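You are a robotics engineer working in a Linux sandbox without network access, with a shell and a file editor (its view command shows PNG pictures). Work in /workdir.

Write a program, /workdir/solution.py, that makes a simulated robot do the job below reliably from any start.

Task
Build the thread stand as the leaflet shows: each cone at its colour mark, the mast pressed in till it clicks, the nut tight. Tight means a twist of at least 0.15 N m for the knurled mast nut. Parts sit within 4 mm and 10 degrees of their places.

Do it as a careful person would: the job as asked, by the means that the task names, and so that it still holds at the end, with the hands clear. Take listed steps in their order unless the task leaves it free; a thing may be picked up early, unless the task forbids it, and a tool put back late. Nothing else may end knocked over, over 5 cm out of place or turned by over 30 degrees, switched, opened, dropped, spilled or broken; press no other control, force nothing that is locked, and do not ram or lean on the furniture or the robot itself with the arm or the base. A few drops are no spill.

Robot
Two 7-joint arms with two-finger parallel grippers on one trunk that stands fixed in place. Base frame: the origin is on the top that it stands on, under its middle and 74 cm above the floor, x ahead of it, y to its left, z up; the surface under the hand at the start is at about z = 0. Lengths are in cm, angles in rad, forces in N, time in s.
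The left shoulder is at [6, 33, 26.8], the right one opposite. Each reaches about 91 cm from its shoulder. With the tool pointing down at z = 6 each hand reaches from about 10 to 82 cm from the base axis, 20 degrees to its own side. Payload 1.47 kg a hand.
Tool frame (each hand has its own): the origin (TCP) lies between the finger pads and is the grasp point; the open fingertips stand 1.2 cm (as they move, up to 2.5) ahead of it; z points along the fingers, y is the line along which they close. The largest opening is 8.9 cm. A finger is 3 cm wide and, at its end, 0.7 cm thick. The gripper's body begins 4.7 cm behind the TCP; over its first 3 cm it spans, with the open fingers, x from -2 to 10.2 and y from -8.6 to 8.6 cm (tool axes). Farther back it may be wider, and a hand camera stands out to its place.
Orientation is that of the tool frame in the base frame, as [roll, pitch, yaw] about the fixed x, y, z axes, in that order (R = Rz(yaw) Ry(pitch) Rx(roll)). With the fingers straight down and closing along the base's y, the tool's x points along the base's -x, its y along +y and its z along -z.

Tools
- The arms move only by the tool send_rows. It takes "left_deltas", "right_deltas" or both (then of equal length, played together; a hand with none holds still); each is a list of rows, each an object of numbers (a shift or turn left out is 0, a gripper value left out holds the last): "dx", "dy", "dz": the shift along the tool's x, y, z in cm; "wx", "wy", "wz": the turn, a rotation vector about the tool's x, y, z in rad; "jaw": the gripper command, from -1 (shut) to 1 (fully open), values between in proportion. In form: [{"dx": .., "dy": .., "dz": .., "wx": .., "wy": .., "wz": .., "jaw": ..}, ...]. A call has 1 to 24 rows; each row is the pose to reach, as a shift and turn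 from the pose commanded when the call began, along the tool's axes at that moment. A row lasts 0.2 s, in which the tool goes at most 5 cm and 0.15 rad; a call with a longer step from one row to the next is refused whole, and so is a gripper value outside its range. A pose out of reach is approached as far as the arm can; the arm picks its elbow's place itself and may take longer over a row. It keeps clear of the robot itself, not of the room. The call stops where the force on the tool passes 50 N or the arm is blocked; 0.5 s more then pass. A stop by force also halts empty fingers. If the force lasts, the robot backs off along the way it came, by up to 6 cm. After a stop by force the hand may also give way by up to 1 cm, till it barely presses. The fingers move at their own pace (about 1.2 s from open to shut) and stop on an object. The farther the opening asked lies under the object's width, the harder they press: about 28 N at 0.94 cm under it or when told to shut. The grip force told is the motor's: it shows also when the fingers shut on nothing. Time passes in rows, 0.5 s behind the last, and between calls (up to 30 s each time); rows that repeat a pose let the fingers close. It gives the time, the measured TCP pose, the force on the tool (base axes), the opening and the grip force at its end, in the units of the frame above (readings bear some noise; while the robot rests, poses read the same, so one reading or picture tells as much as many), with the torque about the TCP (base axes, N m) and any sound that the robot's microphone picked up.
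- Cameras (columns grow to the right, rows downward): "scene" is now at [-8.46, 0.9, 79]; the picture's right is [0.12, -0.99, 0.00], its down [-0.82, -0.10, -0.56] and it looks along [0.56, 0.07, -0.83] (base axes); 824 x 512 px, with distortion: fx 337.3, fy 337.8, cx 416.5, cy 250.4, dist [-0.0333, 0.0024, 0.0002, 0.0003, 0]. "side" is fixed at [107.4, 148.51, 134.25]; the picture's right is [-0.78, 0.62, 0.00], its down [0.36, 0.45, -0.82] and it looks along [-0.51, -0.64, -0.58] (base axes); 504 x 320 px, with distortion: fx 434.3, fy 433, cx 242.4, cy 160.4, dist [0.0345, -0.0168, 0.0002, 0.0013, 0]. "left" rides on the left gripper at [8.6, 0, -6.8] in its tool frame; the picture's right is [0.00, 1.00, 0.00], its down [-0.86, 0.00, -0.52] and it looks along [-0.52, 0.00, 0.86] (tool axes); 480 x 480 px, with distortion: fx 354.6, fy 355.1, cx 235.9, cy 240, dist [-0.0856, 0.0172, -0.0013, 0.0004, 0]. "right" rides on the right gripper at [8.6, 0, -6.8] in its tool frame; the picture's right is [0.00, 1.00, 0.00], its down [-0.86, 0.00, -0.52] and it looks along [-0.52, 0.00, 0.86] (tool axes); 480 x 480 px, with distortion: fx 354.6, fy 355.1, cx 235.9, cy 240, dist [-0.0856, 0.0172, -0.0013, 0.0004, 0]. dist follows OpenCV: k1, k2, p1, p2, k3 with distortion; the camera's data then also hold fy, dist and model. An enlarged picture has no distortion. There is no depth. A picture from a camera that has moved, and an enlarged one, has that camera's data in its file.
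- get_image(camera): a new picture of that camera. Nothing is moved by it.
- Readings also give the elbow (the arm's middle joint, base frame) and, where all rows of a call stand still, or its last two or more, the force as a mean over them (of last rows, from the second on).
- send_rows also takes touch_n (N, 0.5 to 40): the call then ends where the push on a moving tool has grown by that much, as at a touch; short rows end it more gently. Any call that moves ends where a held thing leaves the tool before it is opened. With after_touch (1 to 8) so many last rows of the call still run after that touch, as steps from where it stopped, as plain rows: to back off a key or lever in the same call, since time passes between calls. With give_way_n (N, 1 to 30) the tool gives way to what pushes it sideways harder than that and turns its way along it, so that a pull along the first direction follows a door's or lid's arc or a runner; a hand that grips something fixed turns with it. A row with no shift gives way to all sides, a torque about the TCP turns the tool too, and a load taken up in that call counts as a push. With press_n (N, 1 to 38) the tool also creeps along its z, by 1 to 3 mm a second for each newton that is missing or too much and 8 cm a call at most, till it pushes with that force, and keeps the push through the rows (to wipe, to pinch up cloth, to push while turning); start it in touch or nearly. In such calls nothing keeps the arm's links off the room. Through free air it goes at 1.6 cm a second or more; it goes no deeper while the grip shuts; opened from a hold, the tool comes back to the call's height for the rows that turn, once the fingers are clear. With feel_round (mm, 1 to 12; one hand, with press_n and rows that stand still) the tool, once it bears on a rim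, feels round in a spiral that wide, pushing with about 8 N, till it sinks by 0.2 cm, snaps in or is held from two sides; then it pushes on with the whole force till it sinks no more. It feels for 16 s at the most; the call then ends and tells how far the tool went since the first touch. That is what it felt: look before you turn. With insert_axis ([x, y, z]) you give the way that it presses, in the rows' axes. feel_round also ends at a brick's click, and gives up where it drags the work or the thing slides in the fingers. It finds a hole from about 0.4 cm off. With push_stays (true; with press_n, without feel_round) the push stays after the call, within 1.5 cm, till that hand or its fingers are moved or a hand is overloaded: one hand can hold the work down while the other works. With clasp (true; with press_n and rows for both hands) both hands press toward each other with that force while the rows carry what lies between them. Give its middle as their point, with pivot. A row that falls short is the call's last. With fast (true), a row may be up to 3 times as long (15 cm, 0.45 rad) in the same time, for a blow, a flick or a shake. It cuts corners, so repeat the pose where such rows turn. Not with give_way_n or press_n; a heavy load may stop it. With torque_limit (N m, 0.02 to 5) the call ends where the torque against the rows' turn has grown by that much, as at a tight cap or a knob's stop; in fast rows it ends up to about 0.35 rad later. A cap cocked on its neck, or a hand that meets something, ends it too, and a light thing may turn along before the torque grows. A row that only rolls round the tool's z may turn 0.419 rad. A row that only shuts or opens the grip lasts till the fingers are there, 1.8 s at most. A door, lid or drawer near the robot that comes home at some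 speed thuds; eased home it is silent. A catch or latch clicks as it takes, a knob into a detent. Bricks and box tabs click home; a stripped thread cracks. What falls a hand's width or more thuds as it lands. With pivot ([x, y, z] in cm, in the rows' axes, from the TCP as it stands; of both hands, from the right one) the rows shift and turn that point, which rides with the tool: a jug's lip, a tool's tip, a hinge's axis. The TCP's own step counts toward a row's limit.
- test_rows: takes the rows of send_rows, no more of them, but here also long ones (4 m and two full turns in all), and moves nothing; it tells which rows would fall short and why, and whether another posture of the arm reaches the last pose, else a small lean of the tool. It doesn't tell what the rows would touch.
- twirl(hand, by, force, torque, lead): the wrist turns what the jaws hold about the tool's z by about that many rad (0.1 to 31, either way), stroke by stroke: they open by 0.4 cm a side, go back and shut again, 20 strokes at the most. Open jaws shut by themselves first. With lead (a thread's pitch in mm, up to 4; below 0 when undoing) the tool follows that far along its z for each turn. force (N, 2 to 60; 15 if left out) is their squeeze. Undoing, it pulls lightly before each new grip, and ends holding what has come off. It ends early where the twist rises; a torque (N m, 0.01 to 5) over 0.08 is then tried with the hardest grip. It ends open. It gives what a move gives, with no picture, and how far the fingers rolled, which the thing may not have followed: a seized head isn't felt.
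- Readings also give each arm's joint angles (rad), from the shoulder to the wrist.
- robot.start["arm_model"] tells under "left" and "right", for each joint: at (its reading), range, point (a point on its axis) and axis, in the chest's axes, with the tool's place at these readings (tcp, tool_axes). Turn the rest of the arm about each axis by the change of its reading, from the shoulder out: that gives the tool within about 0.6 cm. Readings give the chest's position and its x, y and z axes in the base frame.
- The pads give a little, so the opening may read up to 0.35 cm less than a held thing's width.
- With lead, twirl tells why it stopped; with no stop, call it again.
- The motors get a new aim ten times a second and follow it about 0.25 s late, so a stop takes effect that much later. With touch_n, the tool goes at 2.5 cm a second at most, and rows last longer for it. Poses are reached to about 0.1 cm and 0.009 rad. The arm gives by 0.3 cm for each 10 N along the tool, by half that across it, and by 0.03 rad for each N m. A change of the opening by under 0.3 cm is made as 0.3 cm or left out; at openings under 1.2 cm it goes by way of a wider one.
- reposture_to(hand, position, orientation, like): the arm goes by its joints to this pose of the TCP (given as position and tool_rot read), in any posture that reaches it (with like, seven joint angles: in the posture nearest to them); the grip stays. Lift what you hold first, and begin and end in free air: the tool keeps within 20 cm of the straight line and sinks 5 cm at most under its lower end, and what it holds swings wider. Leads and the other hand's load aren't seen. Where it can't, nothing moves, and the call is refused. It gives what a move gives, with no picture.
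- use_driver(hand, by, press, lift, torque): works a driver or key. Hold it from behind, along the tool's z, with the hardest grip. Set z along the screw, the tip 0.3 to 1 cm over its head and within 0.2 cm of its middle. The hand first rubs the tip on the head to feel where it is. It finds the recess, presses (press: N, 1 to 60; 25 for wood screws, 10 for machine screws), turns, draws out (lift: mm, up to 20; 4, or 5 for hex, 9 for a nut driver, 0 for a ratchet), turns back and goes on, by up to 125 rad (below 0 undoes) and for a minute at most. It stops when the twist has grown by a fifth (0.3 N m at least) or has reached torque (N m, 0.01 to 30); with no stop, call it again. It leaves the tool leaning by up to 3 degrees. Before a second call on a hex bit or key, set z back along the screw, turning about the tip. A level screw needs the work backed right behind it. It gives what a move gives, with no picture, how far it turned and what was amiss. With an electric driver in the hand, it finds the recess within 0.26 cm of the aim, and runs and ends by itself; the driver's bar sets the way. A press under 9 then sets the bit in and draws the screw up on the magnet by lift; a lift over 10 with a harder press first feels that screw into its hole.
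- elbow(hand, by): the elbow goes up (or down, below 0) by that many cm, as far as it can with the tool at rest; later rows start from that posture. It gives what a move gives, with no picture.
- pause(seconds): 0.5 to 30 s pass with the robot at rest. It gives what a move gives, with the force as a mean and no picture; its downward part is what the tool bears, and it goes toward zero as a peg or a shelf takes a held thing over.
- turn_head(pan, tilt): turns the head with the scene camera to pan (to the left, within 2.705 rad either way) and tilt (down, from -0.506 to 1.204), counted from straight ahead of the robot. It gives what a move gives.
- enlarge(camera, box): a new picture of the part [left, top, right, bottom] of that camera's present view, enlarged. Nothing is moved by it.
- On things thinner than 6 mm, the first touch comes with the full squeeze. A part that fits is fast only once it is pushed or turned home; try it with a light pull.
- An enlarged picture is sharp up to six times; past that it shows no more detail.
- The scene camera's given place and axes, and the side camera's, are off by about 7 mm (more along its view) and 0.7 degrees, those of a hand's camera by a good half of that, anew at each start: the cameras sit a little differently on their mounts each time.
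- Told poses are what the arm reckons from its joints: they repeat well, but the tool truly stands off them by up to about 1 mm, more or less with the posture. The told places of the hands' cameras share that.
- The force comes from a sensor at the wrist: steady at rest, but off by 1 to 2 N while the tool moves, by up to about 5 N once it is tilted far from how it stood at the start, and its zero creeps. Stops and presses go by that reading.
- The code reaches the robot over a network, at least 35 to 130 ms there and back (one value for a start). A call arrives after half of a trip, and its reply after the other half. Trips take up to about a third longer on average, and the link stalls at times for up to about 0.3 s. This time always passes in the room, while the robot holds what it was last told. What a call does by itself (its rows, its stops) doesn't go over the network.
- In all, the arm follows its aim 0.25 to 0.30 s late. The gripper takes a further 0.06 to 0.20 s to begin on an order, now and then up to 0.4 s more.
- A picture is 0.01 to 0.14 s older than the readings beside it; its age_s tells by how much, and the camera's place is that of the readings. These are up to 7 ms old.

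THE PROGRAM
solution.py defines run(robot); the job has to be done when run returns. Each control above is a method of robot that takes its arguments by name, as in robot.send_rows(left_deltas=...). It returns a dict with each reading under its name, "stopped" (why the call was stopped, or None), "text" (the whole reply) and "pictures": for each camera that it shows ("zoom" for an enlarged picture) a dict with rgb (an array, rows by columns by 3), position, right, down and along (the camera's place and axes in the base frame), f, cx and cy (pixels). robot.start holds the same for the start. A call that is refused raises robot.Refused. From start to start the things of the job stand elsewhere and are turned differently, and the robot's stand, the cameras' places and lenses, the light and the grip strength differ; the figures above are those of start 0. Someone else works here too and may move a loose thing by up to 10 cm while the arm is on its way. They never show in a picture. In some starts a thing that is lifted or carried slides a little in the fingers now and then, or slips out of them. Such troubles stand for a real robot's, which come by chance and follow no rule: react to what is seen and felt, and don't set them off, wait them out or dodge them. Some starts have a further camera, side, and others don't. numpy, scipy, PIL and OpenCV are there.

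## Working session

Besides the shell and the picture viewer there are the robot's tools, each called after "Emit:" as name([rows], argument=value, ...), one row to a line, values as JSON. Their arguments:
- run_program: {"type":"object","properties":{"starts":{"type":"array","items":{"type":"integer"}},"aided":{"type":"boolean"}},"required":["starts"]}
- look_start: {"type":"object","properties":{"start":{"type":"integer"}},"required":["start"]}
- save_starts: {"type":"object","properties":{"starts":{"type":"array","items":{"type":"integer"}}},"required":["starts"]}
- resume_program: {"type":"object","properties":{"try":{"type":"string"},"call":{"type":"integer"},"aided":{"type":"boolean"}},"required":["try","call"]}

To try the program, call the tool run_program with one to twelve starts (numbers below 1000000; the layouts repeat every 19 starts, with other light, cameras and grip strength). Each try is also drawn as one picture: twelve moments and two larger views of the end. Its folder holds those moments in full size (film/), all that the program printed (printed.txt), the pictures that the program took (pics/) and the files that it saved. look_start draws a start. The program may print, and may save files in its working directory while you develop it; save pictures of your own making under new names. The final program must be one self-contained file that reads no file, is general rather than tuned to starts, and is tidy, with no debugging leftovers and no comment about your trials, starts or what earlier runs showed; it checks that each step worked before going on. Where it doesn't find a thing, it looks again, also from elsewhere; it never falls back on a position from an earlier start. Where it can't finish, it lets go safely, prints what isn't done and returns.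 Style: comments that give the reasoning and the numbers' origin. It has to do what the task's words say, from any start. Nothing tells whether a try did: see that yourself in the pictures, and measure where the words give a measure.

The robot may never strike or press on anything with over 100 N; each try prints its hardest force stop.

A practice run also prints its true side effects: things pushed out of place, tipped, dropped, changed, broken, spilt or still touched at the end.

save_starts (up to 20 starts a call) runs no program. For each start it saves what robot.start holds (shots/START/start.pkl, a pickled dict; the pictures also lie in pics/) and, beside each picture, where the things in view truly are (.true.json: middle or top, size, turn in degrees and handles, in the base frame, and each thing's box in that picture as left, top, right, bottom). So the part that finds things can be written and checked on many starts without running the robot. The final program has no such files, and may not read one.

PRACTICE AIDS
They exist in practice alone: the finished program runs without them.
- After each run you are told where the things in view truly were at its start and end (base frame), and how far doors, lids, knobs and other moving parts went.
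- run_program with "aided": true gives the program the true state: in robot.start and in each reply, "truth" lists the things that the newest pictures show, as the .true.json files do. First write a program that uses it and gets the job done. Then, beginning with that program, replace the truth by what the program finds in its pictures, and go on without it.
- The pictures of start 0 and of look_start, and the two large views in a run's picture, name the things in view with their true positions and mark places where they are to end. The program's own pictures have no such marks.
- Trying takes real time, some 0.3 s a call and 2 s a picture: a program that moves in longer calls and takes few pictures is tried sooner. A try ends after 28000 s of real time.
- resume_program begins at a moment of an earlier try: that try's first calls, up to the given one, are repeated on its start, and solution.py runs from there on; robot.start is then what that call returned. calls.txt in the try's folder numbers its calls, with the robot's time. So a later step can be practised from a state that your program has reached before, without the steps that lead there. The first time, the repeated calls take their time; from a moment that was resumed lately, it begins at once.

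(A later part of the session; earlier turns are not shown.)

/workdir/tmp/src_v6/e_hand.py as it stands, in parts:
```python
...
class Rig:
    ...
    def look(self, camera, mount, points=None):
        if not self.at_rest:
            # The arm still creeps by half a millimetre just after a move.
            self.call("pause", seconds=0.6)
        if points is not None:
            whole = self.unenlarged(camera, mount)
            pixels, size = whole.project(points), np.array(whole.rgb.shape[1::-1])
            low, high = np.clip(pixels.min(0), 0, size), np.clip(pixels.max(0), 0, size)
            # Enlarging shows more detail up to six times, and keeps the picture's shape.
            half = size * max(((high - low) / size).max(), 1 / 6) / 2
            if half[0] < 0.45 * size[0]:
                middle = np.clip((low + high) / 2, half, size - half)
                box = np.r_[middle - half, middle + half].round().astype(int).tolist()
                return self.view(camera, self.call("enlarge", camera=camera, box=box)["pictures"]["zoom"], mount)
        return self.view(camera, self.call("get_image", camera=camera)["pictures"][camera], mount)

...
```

Emit:
run_program(starts=[173,177,180])

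```text
start 173: the program ran to its end; ended at 1287 s after 622 calls; force stops 0; side effects: none; picture: runs/047_start173/film.png
truly, at the start (base frame, cm): thread stand base middle [53.8, -0.8, 1.8], turned 3.0 degrees; spool pin middle [38.6, -47.4, 5.7], turned 92.0 degrees; white cone saucer middle [62.8, -48.3, 1.8], turned 69.0 degrees; black cone holder middle [55.6, -30.8, 2.9], turned -122.0 degrees; red thread cone middle [39.2, 27.8, 5.3], turned 99.0 degrees; spool pin middle [38.5, -41.0, 5.7], turned 92.0 degrees; white cone saucer middle [51.2, -49.8, 1.8], turned -3.0 degrees; black cone holder middle [54.4, -26.1, 2.9], turned -16.0 degrees; yellow thread cone middle [40.4, 6.9, 2.6], turned -176.0 degrees; spool pin middle [38.3, -34.6, 5.7], turned 92.0 degrees; white cone saucer middle [63.0, -26.4, 1.8], turned -135.0 degrees; black cone holder middle [30.7, -49.4, 1.1], turned 90.0 degrees; teal thread cone middle [45.2, 35.4, 5.3], turned 99.0 degrees; spool pin middle [38.1, -28.2, 5.7], turned 92.0 degrees; white cone saucer middle [44.7, -34.3, 1.8], turned -140.0 degrees; black cone holder middle [31.3, -29.5, 1.1], turned -85.0 degrees
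truly, at the end (base frame, cm): thread stand base middle [53.8, -0.8, 1.8], turned 3.0 degrees; spool pin middle [42.8, -0.9, 5.3], turned 138.0 degrees; white cone saucer middle [64.8, 0.4, 2.7], turned -48.0 degrees; black cone holder middle [42.7, -0.9, 4.1], turned -75.0 degrees; red thread cone middle [42.8, -0.9, 6.5], turned 72.0 degrees; spool pin middle [49.1, -0.5, 5.3], turned 139.0 degrees; white cone saucer middle [58.5, 0.0, 2.7], turned 47.0 degrees; black cone holder middle [49.1, -0.6, 4.1], turned 13.0 degrees; yellow thread cone middle [49.1, -0.6, 6.5], turned 131.0 degrees; spool pin middle [58.5, 0.0, 5.3], turned 139.0 degrees; white cone saucer middle [42.7, -0.9, 2.7], turned -116.0 degrees; black cone holder middle [64.7, 0.3, 4.1], turned -47.0 degrees; teal thread cone middle [58.5, -0.1, 6.5], turned 57.0 degrees; white cone saucer middle [49.1, -0.5, 2.7], turned -92.0 degrees; black cone holder middle [58.5, 0.0, 4.1], turned -40.0 degrees; pink thread cone middle [64.7, 0.3, 6.5], turned -82.0 degrees
Trouble: the left hand met something.
The thread stand is built.

start 177: the program ran to its end; ended at 1291 s after 630 calls; force stops 0; side effects: none; picture: runs/047_start177/film.png
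truly, at the start (base frame, cm): thread stand base middle [52.1, -4.7, 1.8], turned 33.0 degrees; spool pin middle [39.9, -47.6, 5.7], turned 91.0 degrees; white cone saucer middle [61.3, -48.8, 1.8], turned 163.0 degrees; black cone holder middle [45.1, -26.1, 2.9], turned 120.0 degrees; red thread cone middle [34.0, 27.0, 5.3], turned -169.0 degrees; spool pin middle [39.7, -41.2, 5.7], turned 91.0 degrees; white cone saucer middle [51.2, -37.9, 1.8], turned 174.0 degrees; black cone holder middle [35.8, -28.0, 2.9], turned 98.0 degrees; yellow thread cone middle [37.4, 19.5, 5.3], turned 87.0 degrees; spool pin middle [39.6, -34.8, 5.7], turned 91.0 degrees; white cone saucer middle [64.3, -29.9, 1.8], turned 14.0 degrees; black cone holder middle [48.9, -53.9, 1.1], turned -179.0 degrees; teal thread cone middle [43.0, 35.7, 5.3], turned 93.0 degrees; spool pin middle [39.4, -28.4, 5.7], turned 91.0 degrees; white cone saucer middle [55.3, -28.1, 1.8], turned 140.0 degrees; black cone holder middle [31.9, -43.5, 1.1], turned -77.0 degrees
truly, at the end (base frame, cm): thread stand base middle [52.1, -4.7, 1.8], turned 33.0 degrees; spool pin middle [42.7, -10.2, 5.3], turned 124.0 degrees; white cone saucer middle [61.0, 1.8, 2.7], turned -150.0 degrees; black cone holder middle [42.6, -10.2, 4.1], turned 135.0 degrees; red thread cone middle [42.6, -10.3, 6.5], turned 135.0 degrees; spool pin middle [47.9, -6.8, 5.3], turned 124.0 degrees; white cone saucer middle [47.9, -6.9, 2.7], turned -154.0 degrees; black cone holder middle [48.0, -6.8, 4.1], turned 112.0 degrees; yellow thread cone middle [47.9, -6.9, 6.5], turned 47.0 degrees; spool pin middle [55.8, -1.6, 5.3], turned 138.0 degrees; white cone saucer middle [42.6, -10.2, 2.7], turned 32.0 degrees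; black cone holder middle [55.8, -1.7, 4.1], turned -1.0 degrees; teal thread cone middle [55.8, -1.6, 6.5], turned 51.0 degrees; spool pin middle [61.1, 1.8, 5.3], turned 124.0 degrees; white cone saucer middle [55.7, -1.6, 2.7], turned 175.0 degrees; black cone holder middle [61.1, 1.8, 4.1], turned 127.0 degrees
Trouble: the yellow cone is no longer where it was.
The thread stand is built.

start 180: the program ran to its end; ended at 1322 s after 618 calls; force stops 0; side effects: none; picture: runs/047_start180/film.png
truly, at the start (base frame, cm): thread stand base middle [46.4, -5.6, 1.8], turned 168.0 degrees; spool pin middle [37.1, -39.7, 5.7], turned 93.0 degrees; white cone saucer middle [63.5, -38.0, 1.6], turned 59.0 degrees; black cone holder middle [28.6, -23.7, 1.1], turned -94.0 degrees; red thread cone middle [37.3, 37.0, 5.3], turned 93.0 degrees; spool pin middle [36.8, -33.4, 5.7], turned 93.0 degrees; white cone saucer middle [63.5, -28.9, 1.4], turned -36.0 degrees; black cone holder middle [56.0, -45.4, 1.1], turned -9.0 degrees; yellow thread cone middle [36.4, 15.3, 1.9], turned -178.0 degrees; spool pin middle [36.5, -27.0, 5.7], turned 93.0 degrees; white cone saucer middle [44.5, -34.7, 1.8], turned 77.0 degrees; black cone holder middle [39.8, -22.3, 2.9], turned -152.0 degrees; teal thread cone middle [43.2, 41.7, 5.3], turned 91.0 degrees; spool pin middle [36.2, -20.6, 5.7], turned 93.0 degrees; white cone saucer middle [55.1, -19.3, 1.8], turned -96.0 degrees; black cone holder middle [45.8, -27.1, 2.9], turned -76.0 degrees
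truly, at the end (base frame, cm): thread stand base middle [46.4, -5.6, 1.8], turned 168.0 degrees; spool pin middle [57.1, -8.3, 5.3], turned 124.0 degrees; white cone saucer middle [35.5, -3.9, 2.7], turned 27.0 degrees; black cone holder middle [35.6, -3.8, 4.1], turned 7.0 degrees; red thread cone middle [57.1, -8.4, 6.5], turned 37.0 degrees; spool pin middle [50.9, -7.0, 5.3], turned 123.0 degrees; white cone saucer middle [57.1, -8.4, 2.7], turned -18.0 degrees; black cone holder middle [41.7, -5.2, 4.1], turned -30.0 degrees; yellow thread cone middle [51.0, -7.1, 6.5], turned 179.0 degrees; spool pin middle [41.7, -5.1, 5.3], turned 123.0 degrees; white cone saucer middle [41.7, -5.1, 2.7], turned 110.0 degrees; black cone holder middle [51.0, -7.1, 4.1], turned -136.0 degrees; teal thread cone middle [41.7, -5.1, 6.5], turned 35.0 degrees; spool pin middle [35.6, -3.9, 5.3], turned 108.0 degrees; white cone saucer middle [50.9, -7.0, 2.7], turned -93.0 degrees; black cone holder middle [57.1, -8.4, 4.1], turned -58.0 degrees
The thread stand is built.
```

```bash
cd /workdir; cat dev/ends.py; python3 dev/ends.py 173 177 180; for s in 173 177 180; do tail -4 runs/047_start$s/calls.txt; grep -c twirl runs/047_start$s/calls.txt; done
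```

```text
import cv2,glob,numpy as np,sys
ims=[]; H=270
def rs(p):
    i=cv2.imread(p); return cv2.resize(i,None,fx=H/i.shape[0],fy=H/i.shape[0],interpolation=cv2.INTER_AREA)
for s in sys.argv[1:]:
    d=sorted(glob.glob(f'/workdir/runs/*_start{s}'))[-1]; P=sorted(glob.glob(d+'/pics/*.png'),key=lambda f:int(f.split('/')[-1].split('_')[0]))
    L=cv2.imread(sorted(glob.glob(d+'/film/*.png'))[-1]); h,w=L.shape[:2]; L=L[int(.2*h):int(.62*h),int(.25*w):int(.75*w)]
    row=np.hstack([rs(P[-1]),cv2.resize(L,(500,H),interpolation=cv2.INTER_CUBIC)]); cv2.putText(row,s,(3,18),0,.6,(0,0,255),2); ims.append(row[:,:930])
if len(ims)%2: ims.append(0*ims[0])
cv2.imwrite('/workdir/tmp/m.jpg',np.vstack([np.hstack(ims[i:i+2]) for i in range(0,len(ims),2)]),[1,88])
618 1282.9 s enlarge
619 1283.0 s enlarge
620 1284.9 s reposture_to
621 1287.1 s reposture_to
4
624 1286.4 s enlarge
625 1286.5 s enlarge
626 1288.7 s reposture_to
627 1290.5 s reposture_to
3
615 1317.4 s enlarge
616 1317.5 s enlarge
617 1319.4 s reposture_to
618 1321.8 s reposture_to
4
```

View /workdir/tmp/m.jpg

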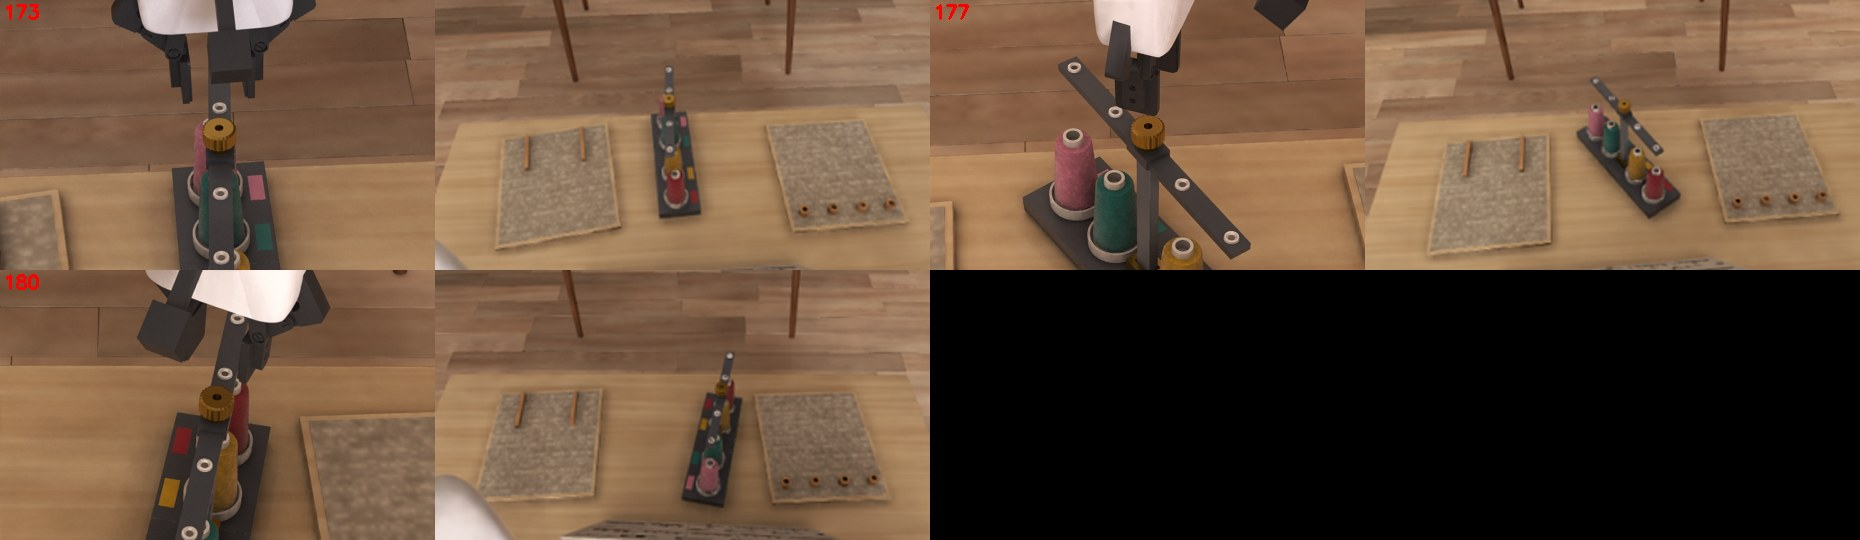

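```bash
cd /workdir && awk '{printf "%s:%s ", $1, substr($4,1,5)} END{print ""}' runs/047_start173/calls.txt | fold -w 220; grep -n "met something" -B22 -A4 solution.py | sed -n 1,70p; ls dev
```

```text
1:repos 2:repos 3:repos 4:pause 5:enlar 6:enlar 7:enlar 8:send_ 9:repos 10:repos 11:pause 12:enlar 13:repos 14:pause 15:enlar 16:repos 17:pause 18:enlar 19:repos 20:pause 21:enlar 22:repos 23:repos 24:pause 25:enlar 26:g
et_i 27:send_ 28:repos 29:repos 30:repos 31:repos 32:pause 33:enlar 34:repos 35:pause 36:enlar 37:repos 38:pause 39:enlar 40:repos 41:pause 42:enlar 43:repos 44:pause 45:enlar 46:get_i 47:repos 48:repos 49:pause 50:enlar
 51:enlar 52:enlar 53:repos 54:pause 55:get_i 56:repos 57:pause 58:get_i 59:repos 60:pause 61:get_i 62:repos 63:repos 64:pause 65:get_i 66:repos 67:pause 68:get_i 69:repos 70:pause 71:get_i 72:send_ 73:repos 74:pause 75:
enlar 76:send_ 77:send_ 78:send_ 79:send_ 80:send_ 81:repos 82:send_ 83:pause 84:enlar 85:enlar 86:send_ 87:pause 88:enlar 89:enlar 90:send_ 91:send_ 92:send_ 93:send_ 94:send_ 95:send_ 96:send_ 97:pause 98:enlar 99:send
_ 100:repos 101:pause 102:enlar 103:send_ 104:send_ 105:send_ 106:send_ 107:send_ 108:repos 109:send_ 110:pause 111:enlar 112:enlar 113:send_ 114:pause 115:enlar 116:enlar 117:send_ 118:send_ 119:send_ 120:send_ 121:send
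_ 122:send_ 123:pause 124:enlar 125:send_ 126:repos 127:pause 128:enlar 129:send_ 130:send_ 131:send_ 132:send_ 133:send_ 134:repos 135:send_ 136:pause 137:enlar 138:enlar 139:send_ 140:pause 141:enlar 142:enlar 143:send
_ 144:send_ 145:send_ 146:send_ 147:send_ 148:send_ 149:send_ 150:pause 151:enlar 152:repos 153:repos 154:send_ 155:repos 156:repos 157:pause 158:enlar 159:send_ 160:send_ 161:send_ 162:send_ 163:send_ 164:repos 165:repo
s 166:send_ 167:pause 168:enlar 169:enlar 170:send_ 171:pause 172:enlar 173:enlar 174:send_ 175:send_ 176:send_ 177:send_ 178:send_ 179:send_ 180:pause 181:enlar 182:repos 183:repos 184:send_ 185:repos 186:pause 187:enla
r 188:send_ 189:send_ 190:send_ 191:send_ 192:send_ 193:repos 194:repos 195:send_ 196:pause 197:enlar 198:enlar 199:send_ 200:send_ 201:send_ 202:send_ 203:send_ 204:send_ 205:send_ 206:pause 207:enlar 208:send_ 209:repo
s 210:pause 211:enlar 212:send_ 213:send_ 214:send_ 215:send_ 216:send_ 217:repos 218:send_ 219:pause 220:enlar 221:enlar 222:send_ 223:send_ 224:send_ 225:send_ 226:send_ 227:send_ 228:send_ 229:pause 230:enlar 231:send
_ 232:repos 233:repos 234:pause 235:enlar 236:send_ 237:send_ 238:send_ 239:send_ 240:send_ 241:repos 242:repos 243:send_ 244:pause 245:enlar 246:enlar 247:send_ 248:send_ 249:send_ 250:send_ 251:send_ 252:send_ 253:send
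_ 254:pause 255:enlar 256:send_ 257:repos 258:repos 259:repos 260:pause 261:enlar 262:send_ 263:send_ 264:send_ 265:send_ 266:send_ 267:repos 268:repos 269:repos 270:send_ 271:pause 272:enlar 273:enlar 274:send_ 275:send
_ 276:send_ 277:send_ 278:send_ 279:send_ 280:send_ 281:pause 282:enlar 283:send_ 284:repos 285:pause 286:enlar 287:send_ 288:send_ 289:send_ 290:send_ 291:send_ 292:repos 293:repos 294:send_ 295:pause 296:enlar 297:enla
r 298:send_ 299:send_ 300:send_ 301:send_ 302:send_ 303:send_ 304:send_ 305:pause 306:enlar 307:send_ 308:repos 309:pause 310:enlar 311:send_ 312:send_ 313:send_ 314:send_ 315:send_ 316:repos 317:send_ 318:pause 319:enla
r 320:enlar 321:send_ 322:send_ 323:send_ 324:send_ 325:send_ 326:send_ 327:send_ 328:pause 329:enlar 330:repos 331:repos 332:send_ 333:repos 334:repos 335:pause 336:enlar 337:send_ 338:send_ 339:send_ 340:send_ 341:send
_ 342:send_ 343:repos 344:repos 345:send_ 346:pause 347:enlar 348:enlar 349:send_ 350:send_ 351:send_ 352:send_ 353:send_ 354:send_ 355:send_ 356:pause 357:enlar 358:repos 359:repos 360:send_ 361:repos 362:repos 363:paus
e 364:enlar 365:send_ 366:send_ 367:send_ 368:send_ 369:send_ 370:send_ 371:repos 372:repos 373:repos 374:send_ 375:pause 376:enlar 377:enlar 378:send_ 379:send_ 380:send_ 381:send_ 382:send_ 383:send_ 384:send_ 385:paus
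e 386:enlar 387:repos 388:repos 389:send_ 390:repos 391:pause 392:enlar 393:send_ 394:send_ 395:send_ 396:send_ 397:send_ 398:repos 399:send_ 400:pause 401:enlar 402:enlar 403:send_ 404:send_ 405:send_ 406:send_ 407:send
_ 408:send_ 409:send_ 410:pause 411:enlar 412:send_ 413:repos 414:pause 415:enlar 416:send_ 417:send_ 418:send_ 419:send_ 420:repos 421:repos 422:pause 423:enlar 424:enlar 425:enlar 426:send_ 427:repos 428:repos 429:paus
e 430:enlar 431:send_ 432:send_ 433:send_ 434:send_ 435:send_ 436:send_ 437:repos 438:repos 439:send_ 440:pause 441:enlar 442:enlar 443:send_ 444:send_ 445:send_ 446:send_ 447:send_ 448:send_ 449:send_ 450:pause 451:enla
r 452:send_ 453:repos 454:pause 455:enlar 456:send_ 457:send_ 458:send_ 459:send_ 460:send_ 461:repos 462:send_ 463:pause 464:enlar 465:enlar 466:send_ 467:send_ 468:send_ 469:send_ 470:send_ 471:send_ 472:send_ 473:paus
e 474:enlar 475:send_ 476:repos 477:pause 478:enlar 479:send_ 480:send_ 481:send_ 482:send_ 483:send_ 484:repos 485:send_ 486:pause 487:enlar 488:enlar 489:send_ 490:send_ 491:send_ 492:send_ 493:send_ 494:send_ 495:send
_ 496:pause 497:enlar 498:send_ 499:repos 500:pause 501:enlar 502:send_ 503:send_ 504:send_ 505:send_ 506:send_ 507:repos 508:repos 509:send_ 510:pause 511:enlar 512:enlar 513:send_ 514:pause 515:enlar 516:enlar 517:send
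_ 518:send_ 519:send_ 520:send_ 521:send_ 522:send_ 523:send_ 524:send_ 525:pause 526:enlar 527:send_ 528:repos 529:pause 530:enlar 531:send_ 532:send_ 533:send_ 534:pause 535:send_ 536:send_ 537:send_ 538:send_ 539:send
_ 540:send_ 541:send_ 542:send_ 543:send_ 544:send_ 545:send_ 546:send_ 547:send_ 548:send_ 549:send_ 550:send_ 551:send_ 552:send_ 553:send_ 554:send_ 555:send_ 556:send_ 557:send_ 558:repos 559:pause 560:enlar 561:send
_ 562:send_ 563:send_ 564:send_ 565:send_ 566:repos 567:repos 568:send_ 569:pause 570:get_i 571:enlar 572:send_ 573:send_ 574:send_ 575:send_ 576:send_ 577:send_ 578:send_ 579:pause 580:get_i 581:send_ 582:repos 583:repo
s 584:pause 585:enlar 586:send_ 587:send_ 588:send_ 589:send_ 590:send_ 591:repos 592:send_ 593:pause 594:enlar 595:enlar 596:send_ 597:send_ 598:send_ 599:send_ 600:send_ 601:pause 602:enlar 603:send_ 604:repos 605:paus
e 606:enlar 607:send_ 608:send_ 609:send_ 610:send_ 611:twirl 612:twirl 613:twirl 614:twirl 615:send_ 616:send_ 617:pause 618:enlar 619:enlar 620:repos 621:repos 
955-            raise Trouble("a straight move that long was not planned")
956-        for count in range(int(max(np.linalg.norm(way[:3]) / pace, np.linalg.norm(way[3:]) / 0.1)) + 1, 0, -24):
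957-            way = untwist(inverse(self.aim) @ goal)
958-            share = min(count, 24) / count
959-            end = apply(self.aim, way[:3] * share)
960-            stopped = self.send([way * (i + 1) / count for i in range(min(count, 24))], **touch)["stopped"]
961-            if stopped and not touch:
962-                raise Trouble(f"the {self.name} hand was stopped: {stopped}")
963-            if stopped:
964-                return True
965-            # Without a stop, only the robot's own limits keep the tool this far back.
966-            if np.linalg.norm(end - self.tool[:3, 3]) > 0.6:
967-                self.rig.out_of_reach.append((self, goal))
968-                if touch:
969-                    raise Trouble(f"the {self.name} arm falls short")
970-                break
971-        return False
972-
973-    def approach(self, goal, pace=0.5):
974-        """Go among things, where nothing should be met. The force reading errs
975-        by up to 2 N in a move, so 5 N is a sure touch."""
976-        if self.move(goal, pace, touch_n=5):
977:            raise Trouble(f"the {self.name} hand met something")
978-
979-    def rise(self, by, pace, **touch):
980-        """Go straight up, or down where by is below 0."""
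981-        return self.move(shifted(self.aim, by * UP), pace, **touch)
build.py
bundle.py
cal.pkl
cal4.npy
core.py
ed.py
ends.py
lg.sh
lib0.py
m1.py
m2.py
m3.py
m4.py
m5.py
m6.py
m7.py
meas.py
mo.py
mont.py
n.py
pic.py
replay.py
t_117.py
t_118.py
t_118b.py
t_122.py
t_129.py
t_129b.py
t_131.py
t_137.py
t_152.py
t_158.py
t_170.py
t_170b.py
t_arm.py
t_base.py
t_cal.py
t_cal2.py
t_carve.py
t_cups.py
t_drop.py
t_edge.py
t_find.py
t_find2.py
t_fing.py
t_ghost.py
t_gn.py
t_gn2.py
t_gn3.py
t_gn4.py
t_leaf.py
t_nut.py
t_nut2.py
t_nut3.py
t_nut4.py
t_nut5.py
t_park.py
t_pins.py
t_pins2.py
t_plan.py
t_plan2.py
t_plan3.py
t_ref.py
t_room.py
t_room2.py
t_room3.py
t_sh.py
t_x.py
x_common.py
x_dev.py
x_drop.py
x_e1.py
x_e2.py
x_e20.py
x_e21.py
x_e22.py
x_e3.py
x_guide.py
x_pass.py
x_scant.py
x_survey.py
```

```bash
cd /workdir && sed -n 413,420p runs/047_start173/calls.txt; python3 - <<'EOF'
import cv2,glob,numpy as np
P=[p for p in sorted(glob.glob('/workdir/runs/047_start173/pics/*.png')) if 413<=int(p.split('/')[-1].split('_')[0])<=432]
print(P)
ims=[]
for p in P:
    i=cv2.imread(p); i=cv2.resize(i,None,fx=330/i.shape[0],fy=330/i.shape[0],interpolation=cv2.INTER_AREA); cv2.putText(i,p.split('/')[-1],(3,18),0,.6,(0,0,255),2); ims.append(i)
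cv2.imwrite('/workdir/tmp/m.jpg',np.hstack(ims),[1,88])
EOF
```

```text
413 785.7 s reposture_to
414 786.9 s pause
415 786.9 s enlarge
416 788.0 s send_rows
417 793.7 s send_rows
418 795.4 s send_rows
419 797.3 s send_rows
420 799.3 s reposture_to
['/workdir/runs/047_start173/pics/422_zoom.png', '/workdir/runs/047_start173/pics/423_zoom.png']
```

View /workdir/tmp/m.jpg

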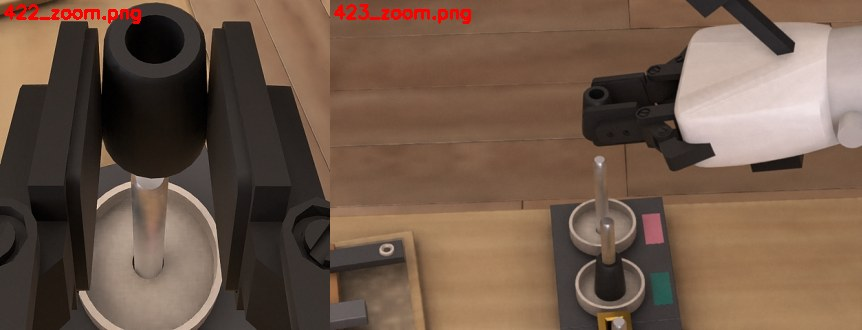

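```bash
cd /workdir && python3 - <<'EOF'
import cv2,glob,numpy as np
P=[p for p in sorted(glob.glob('/workdir/runs/047_start173/pics/*.png'),key=lambda f:int(f.split('/')[-1].split('_')[0])) if not p.split('/')[-1].startswith('000')]
C=[int(l.split()[0]) for l in open('/workdir/runs/047_start173/calls.txt') if l.split()[-1] in('enlarge','get_image')]
print(len(P),len(C))
ims=[]
for p,c in zip(P,C):
    if c in (415,423,424,430):
        i=cv2.imread(p); i=cv2.resize(i,None,fx=330/i.shape[0],fy=330/i.shape[0],interpolation=cv2.INTER_AREA); cv2.putText(i,str(c),(3,18),0,.6,(0,0,255),2); ims.append(i)
cv2.imwrite('/workdir/tmp/m.jpg',np.hstack(ims),[1,88])
EOF
```

```text
118 118
```

View /workdir/tmp/m.jpg

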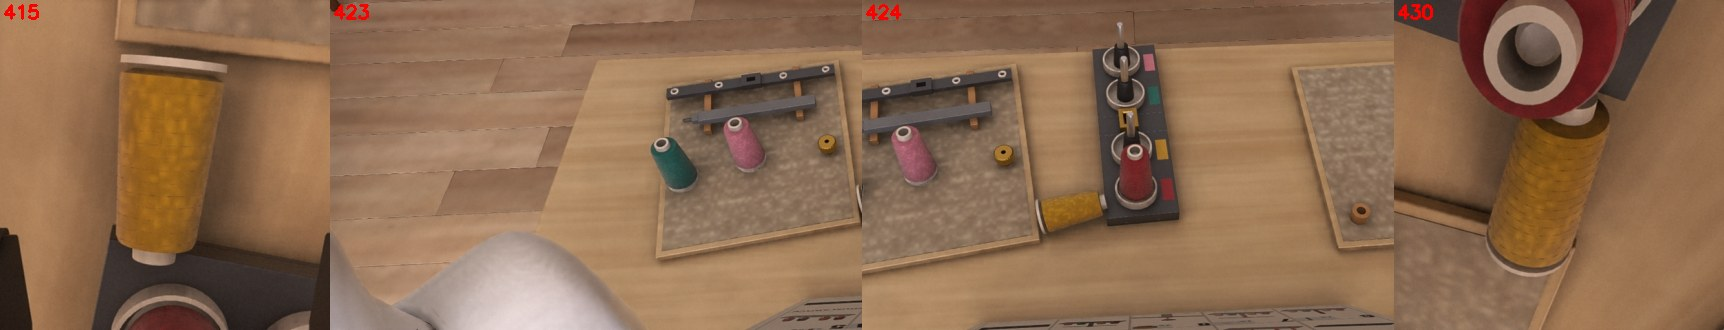

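```bash
cd /workdir && cmp solution.py tmp/final_v6.py && cmp solution.py runs/047_start180/solution.py && echo "final = the version last run"; grep -n "^import\|^from" solution.py; grep -nic "trial\|debug\|start [0-9]\|earlier run" solution.py
```

```text
final = the version last run
12:import itertools
13:from collections import Counter, namedtuple
14:from contextlib import contextmanager, suppress
15:from functools import lru_cache
17:import cv2
18:import numpy as np
19:from numpy.linalg import inv as inverse
20:from scipy.ndimage import gaussian_filter1d, maximum_filter
21:from scipy.optimize import least_squares
22:from scipy.sparse.csgraph import dijkstra
23:from scipy.spatial.transform import Rotation
0
```

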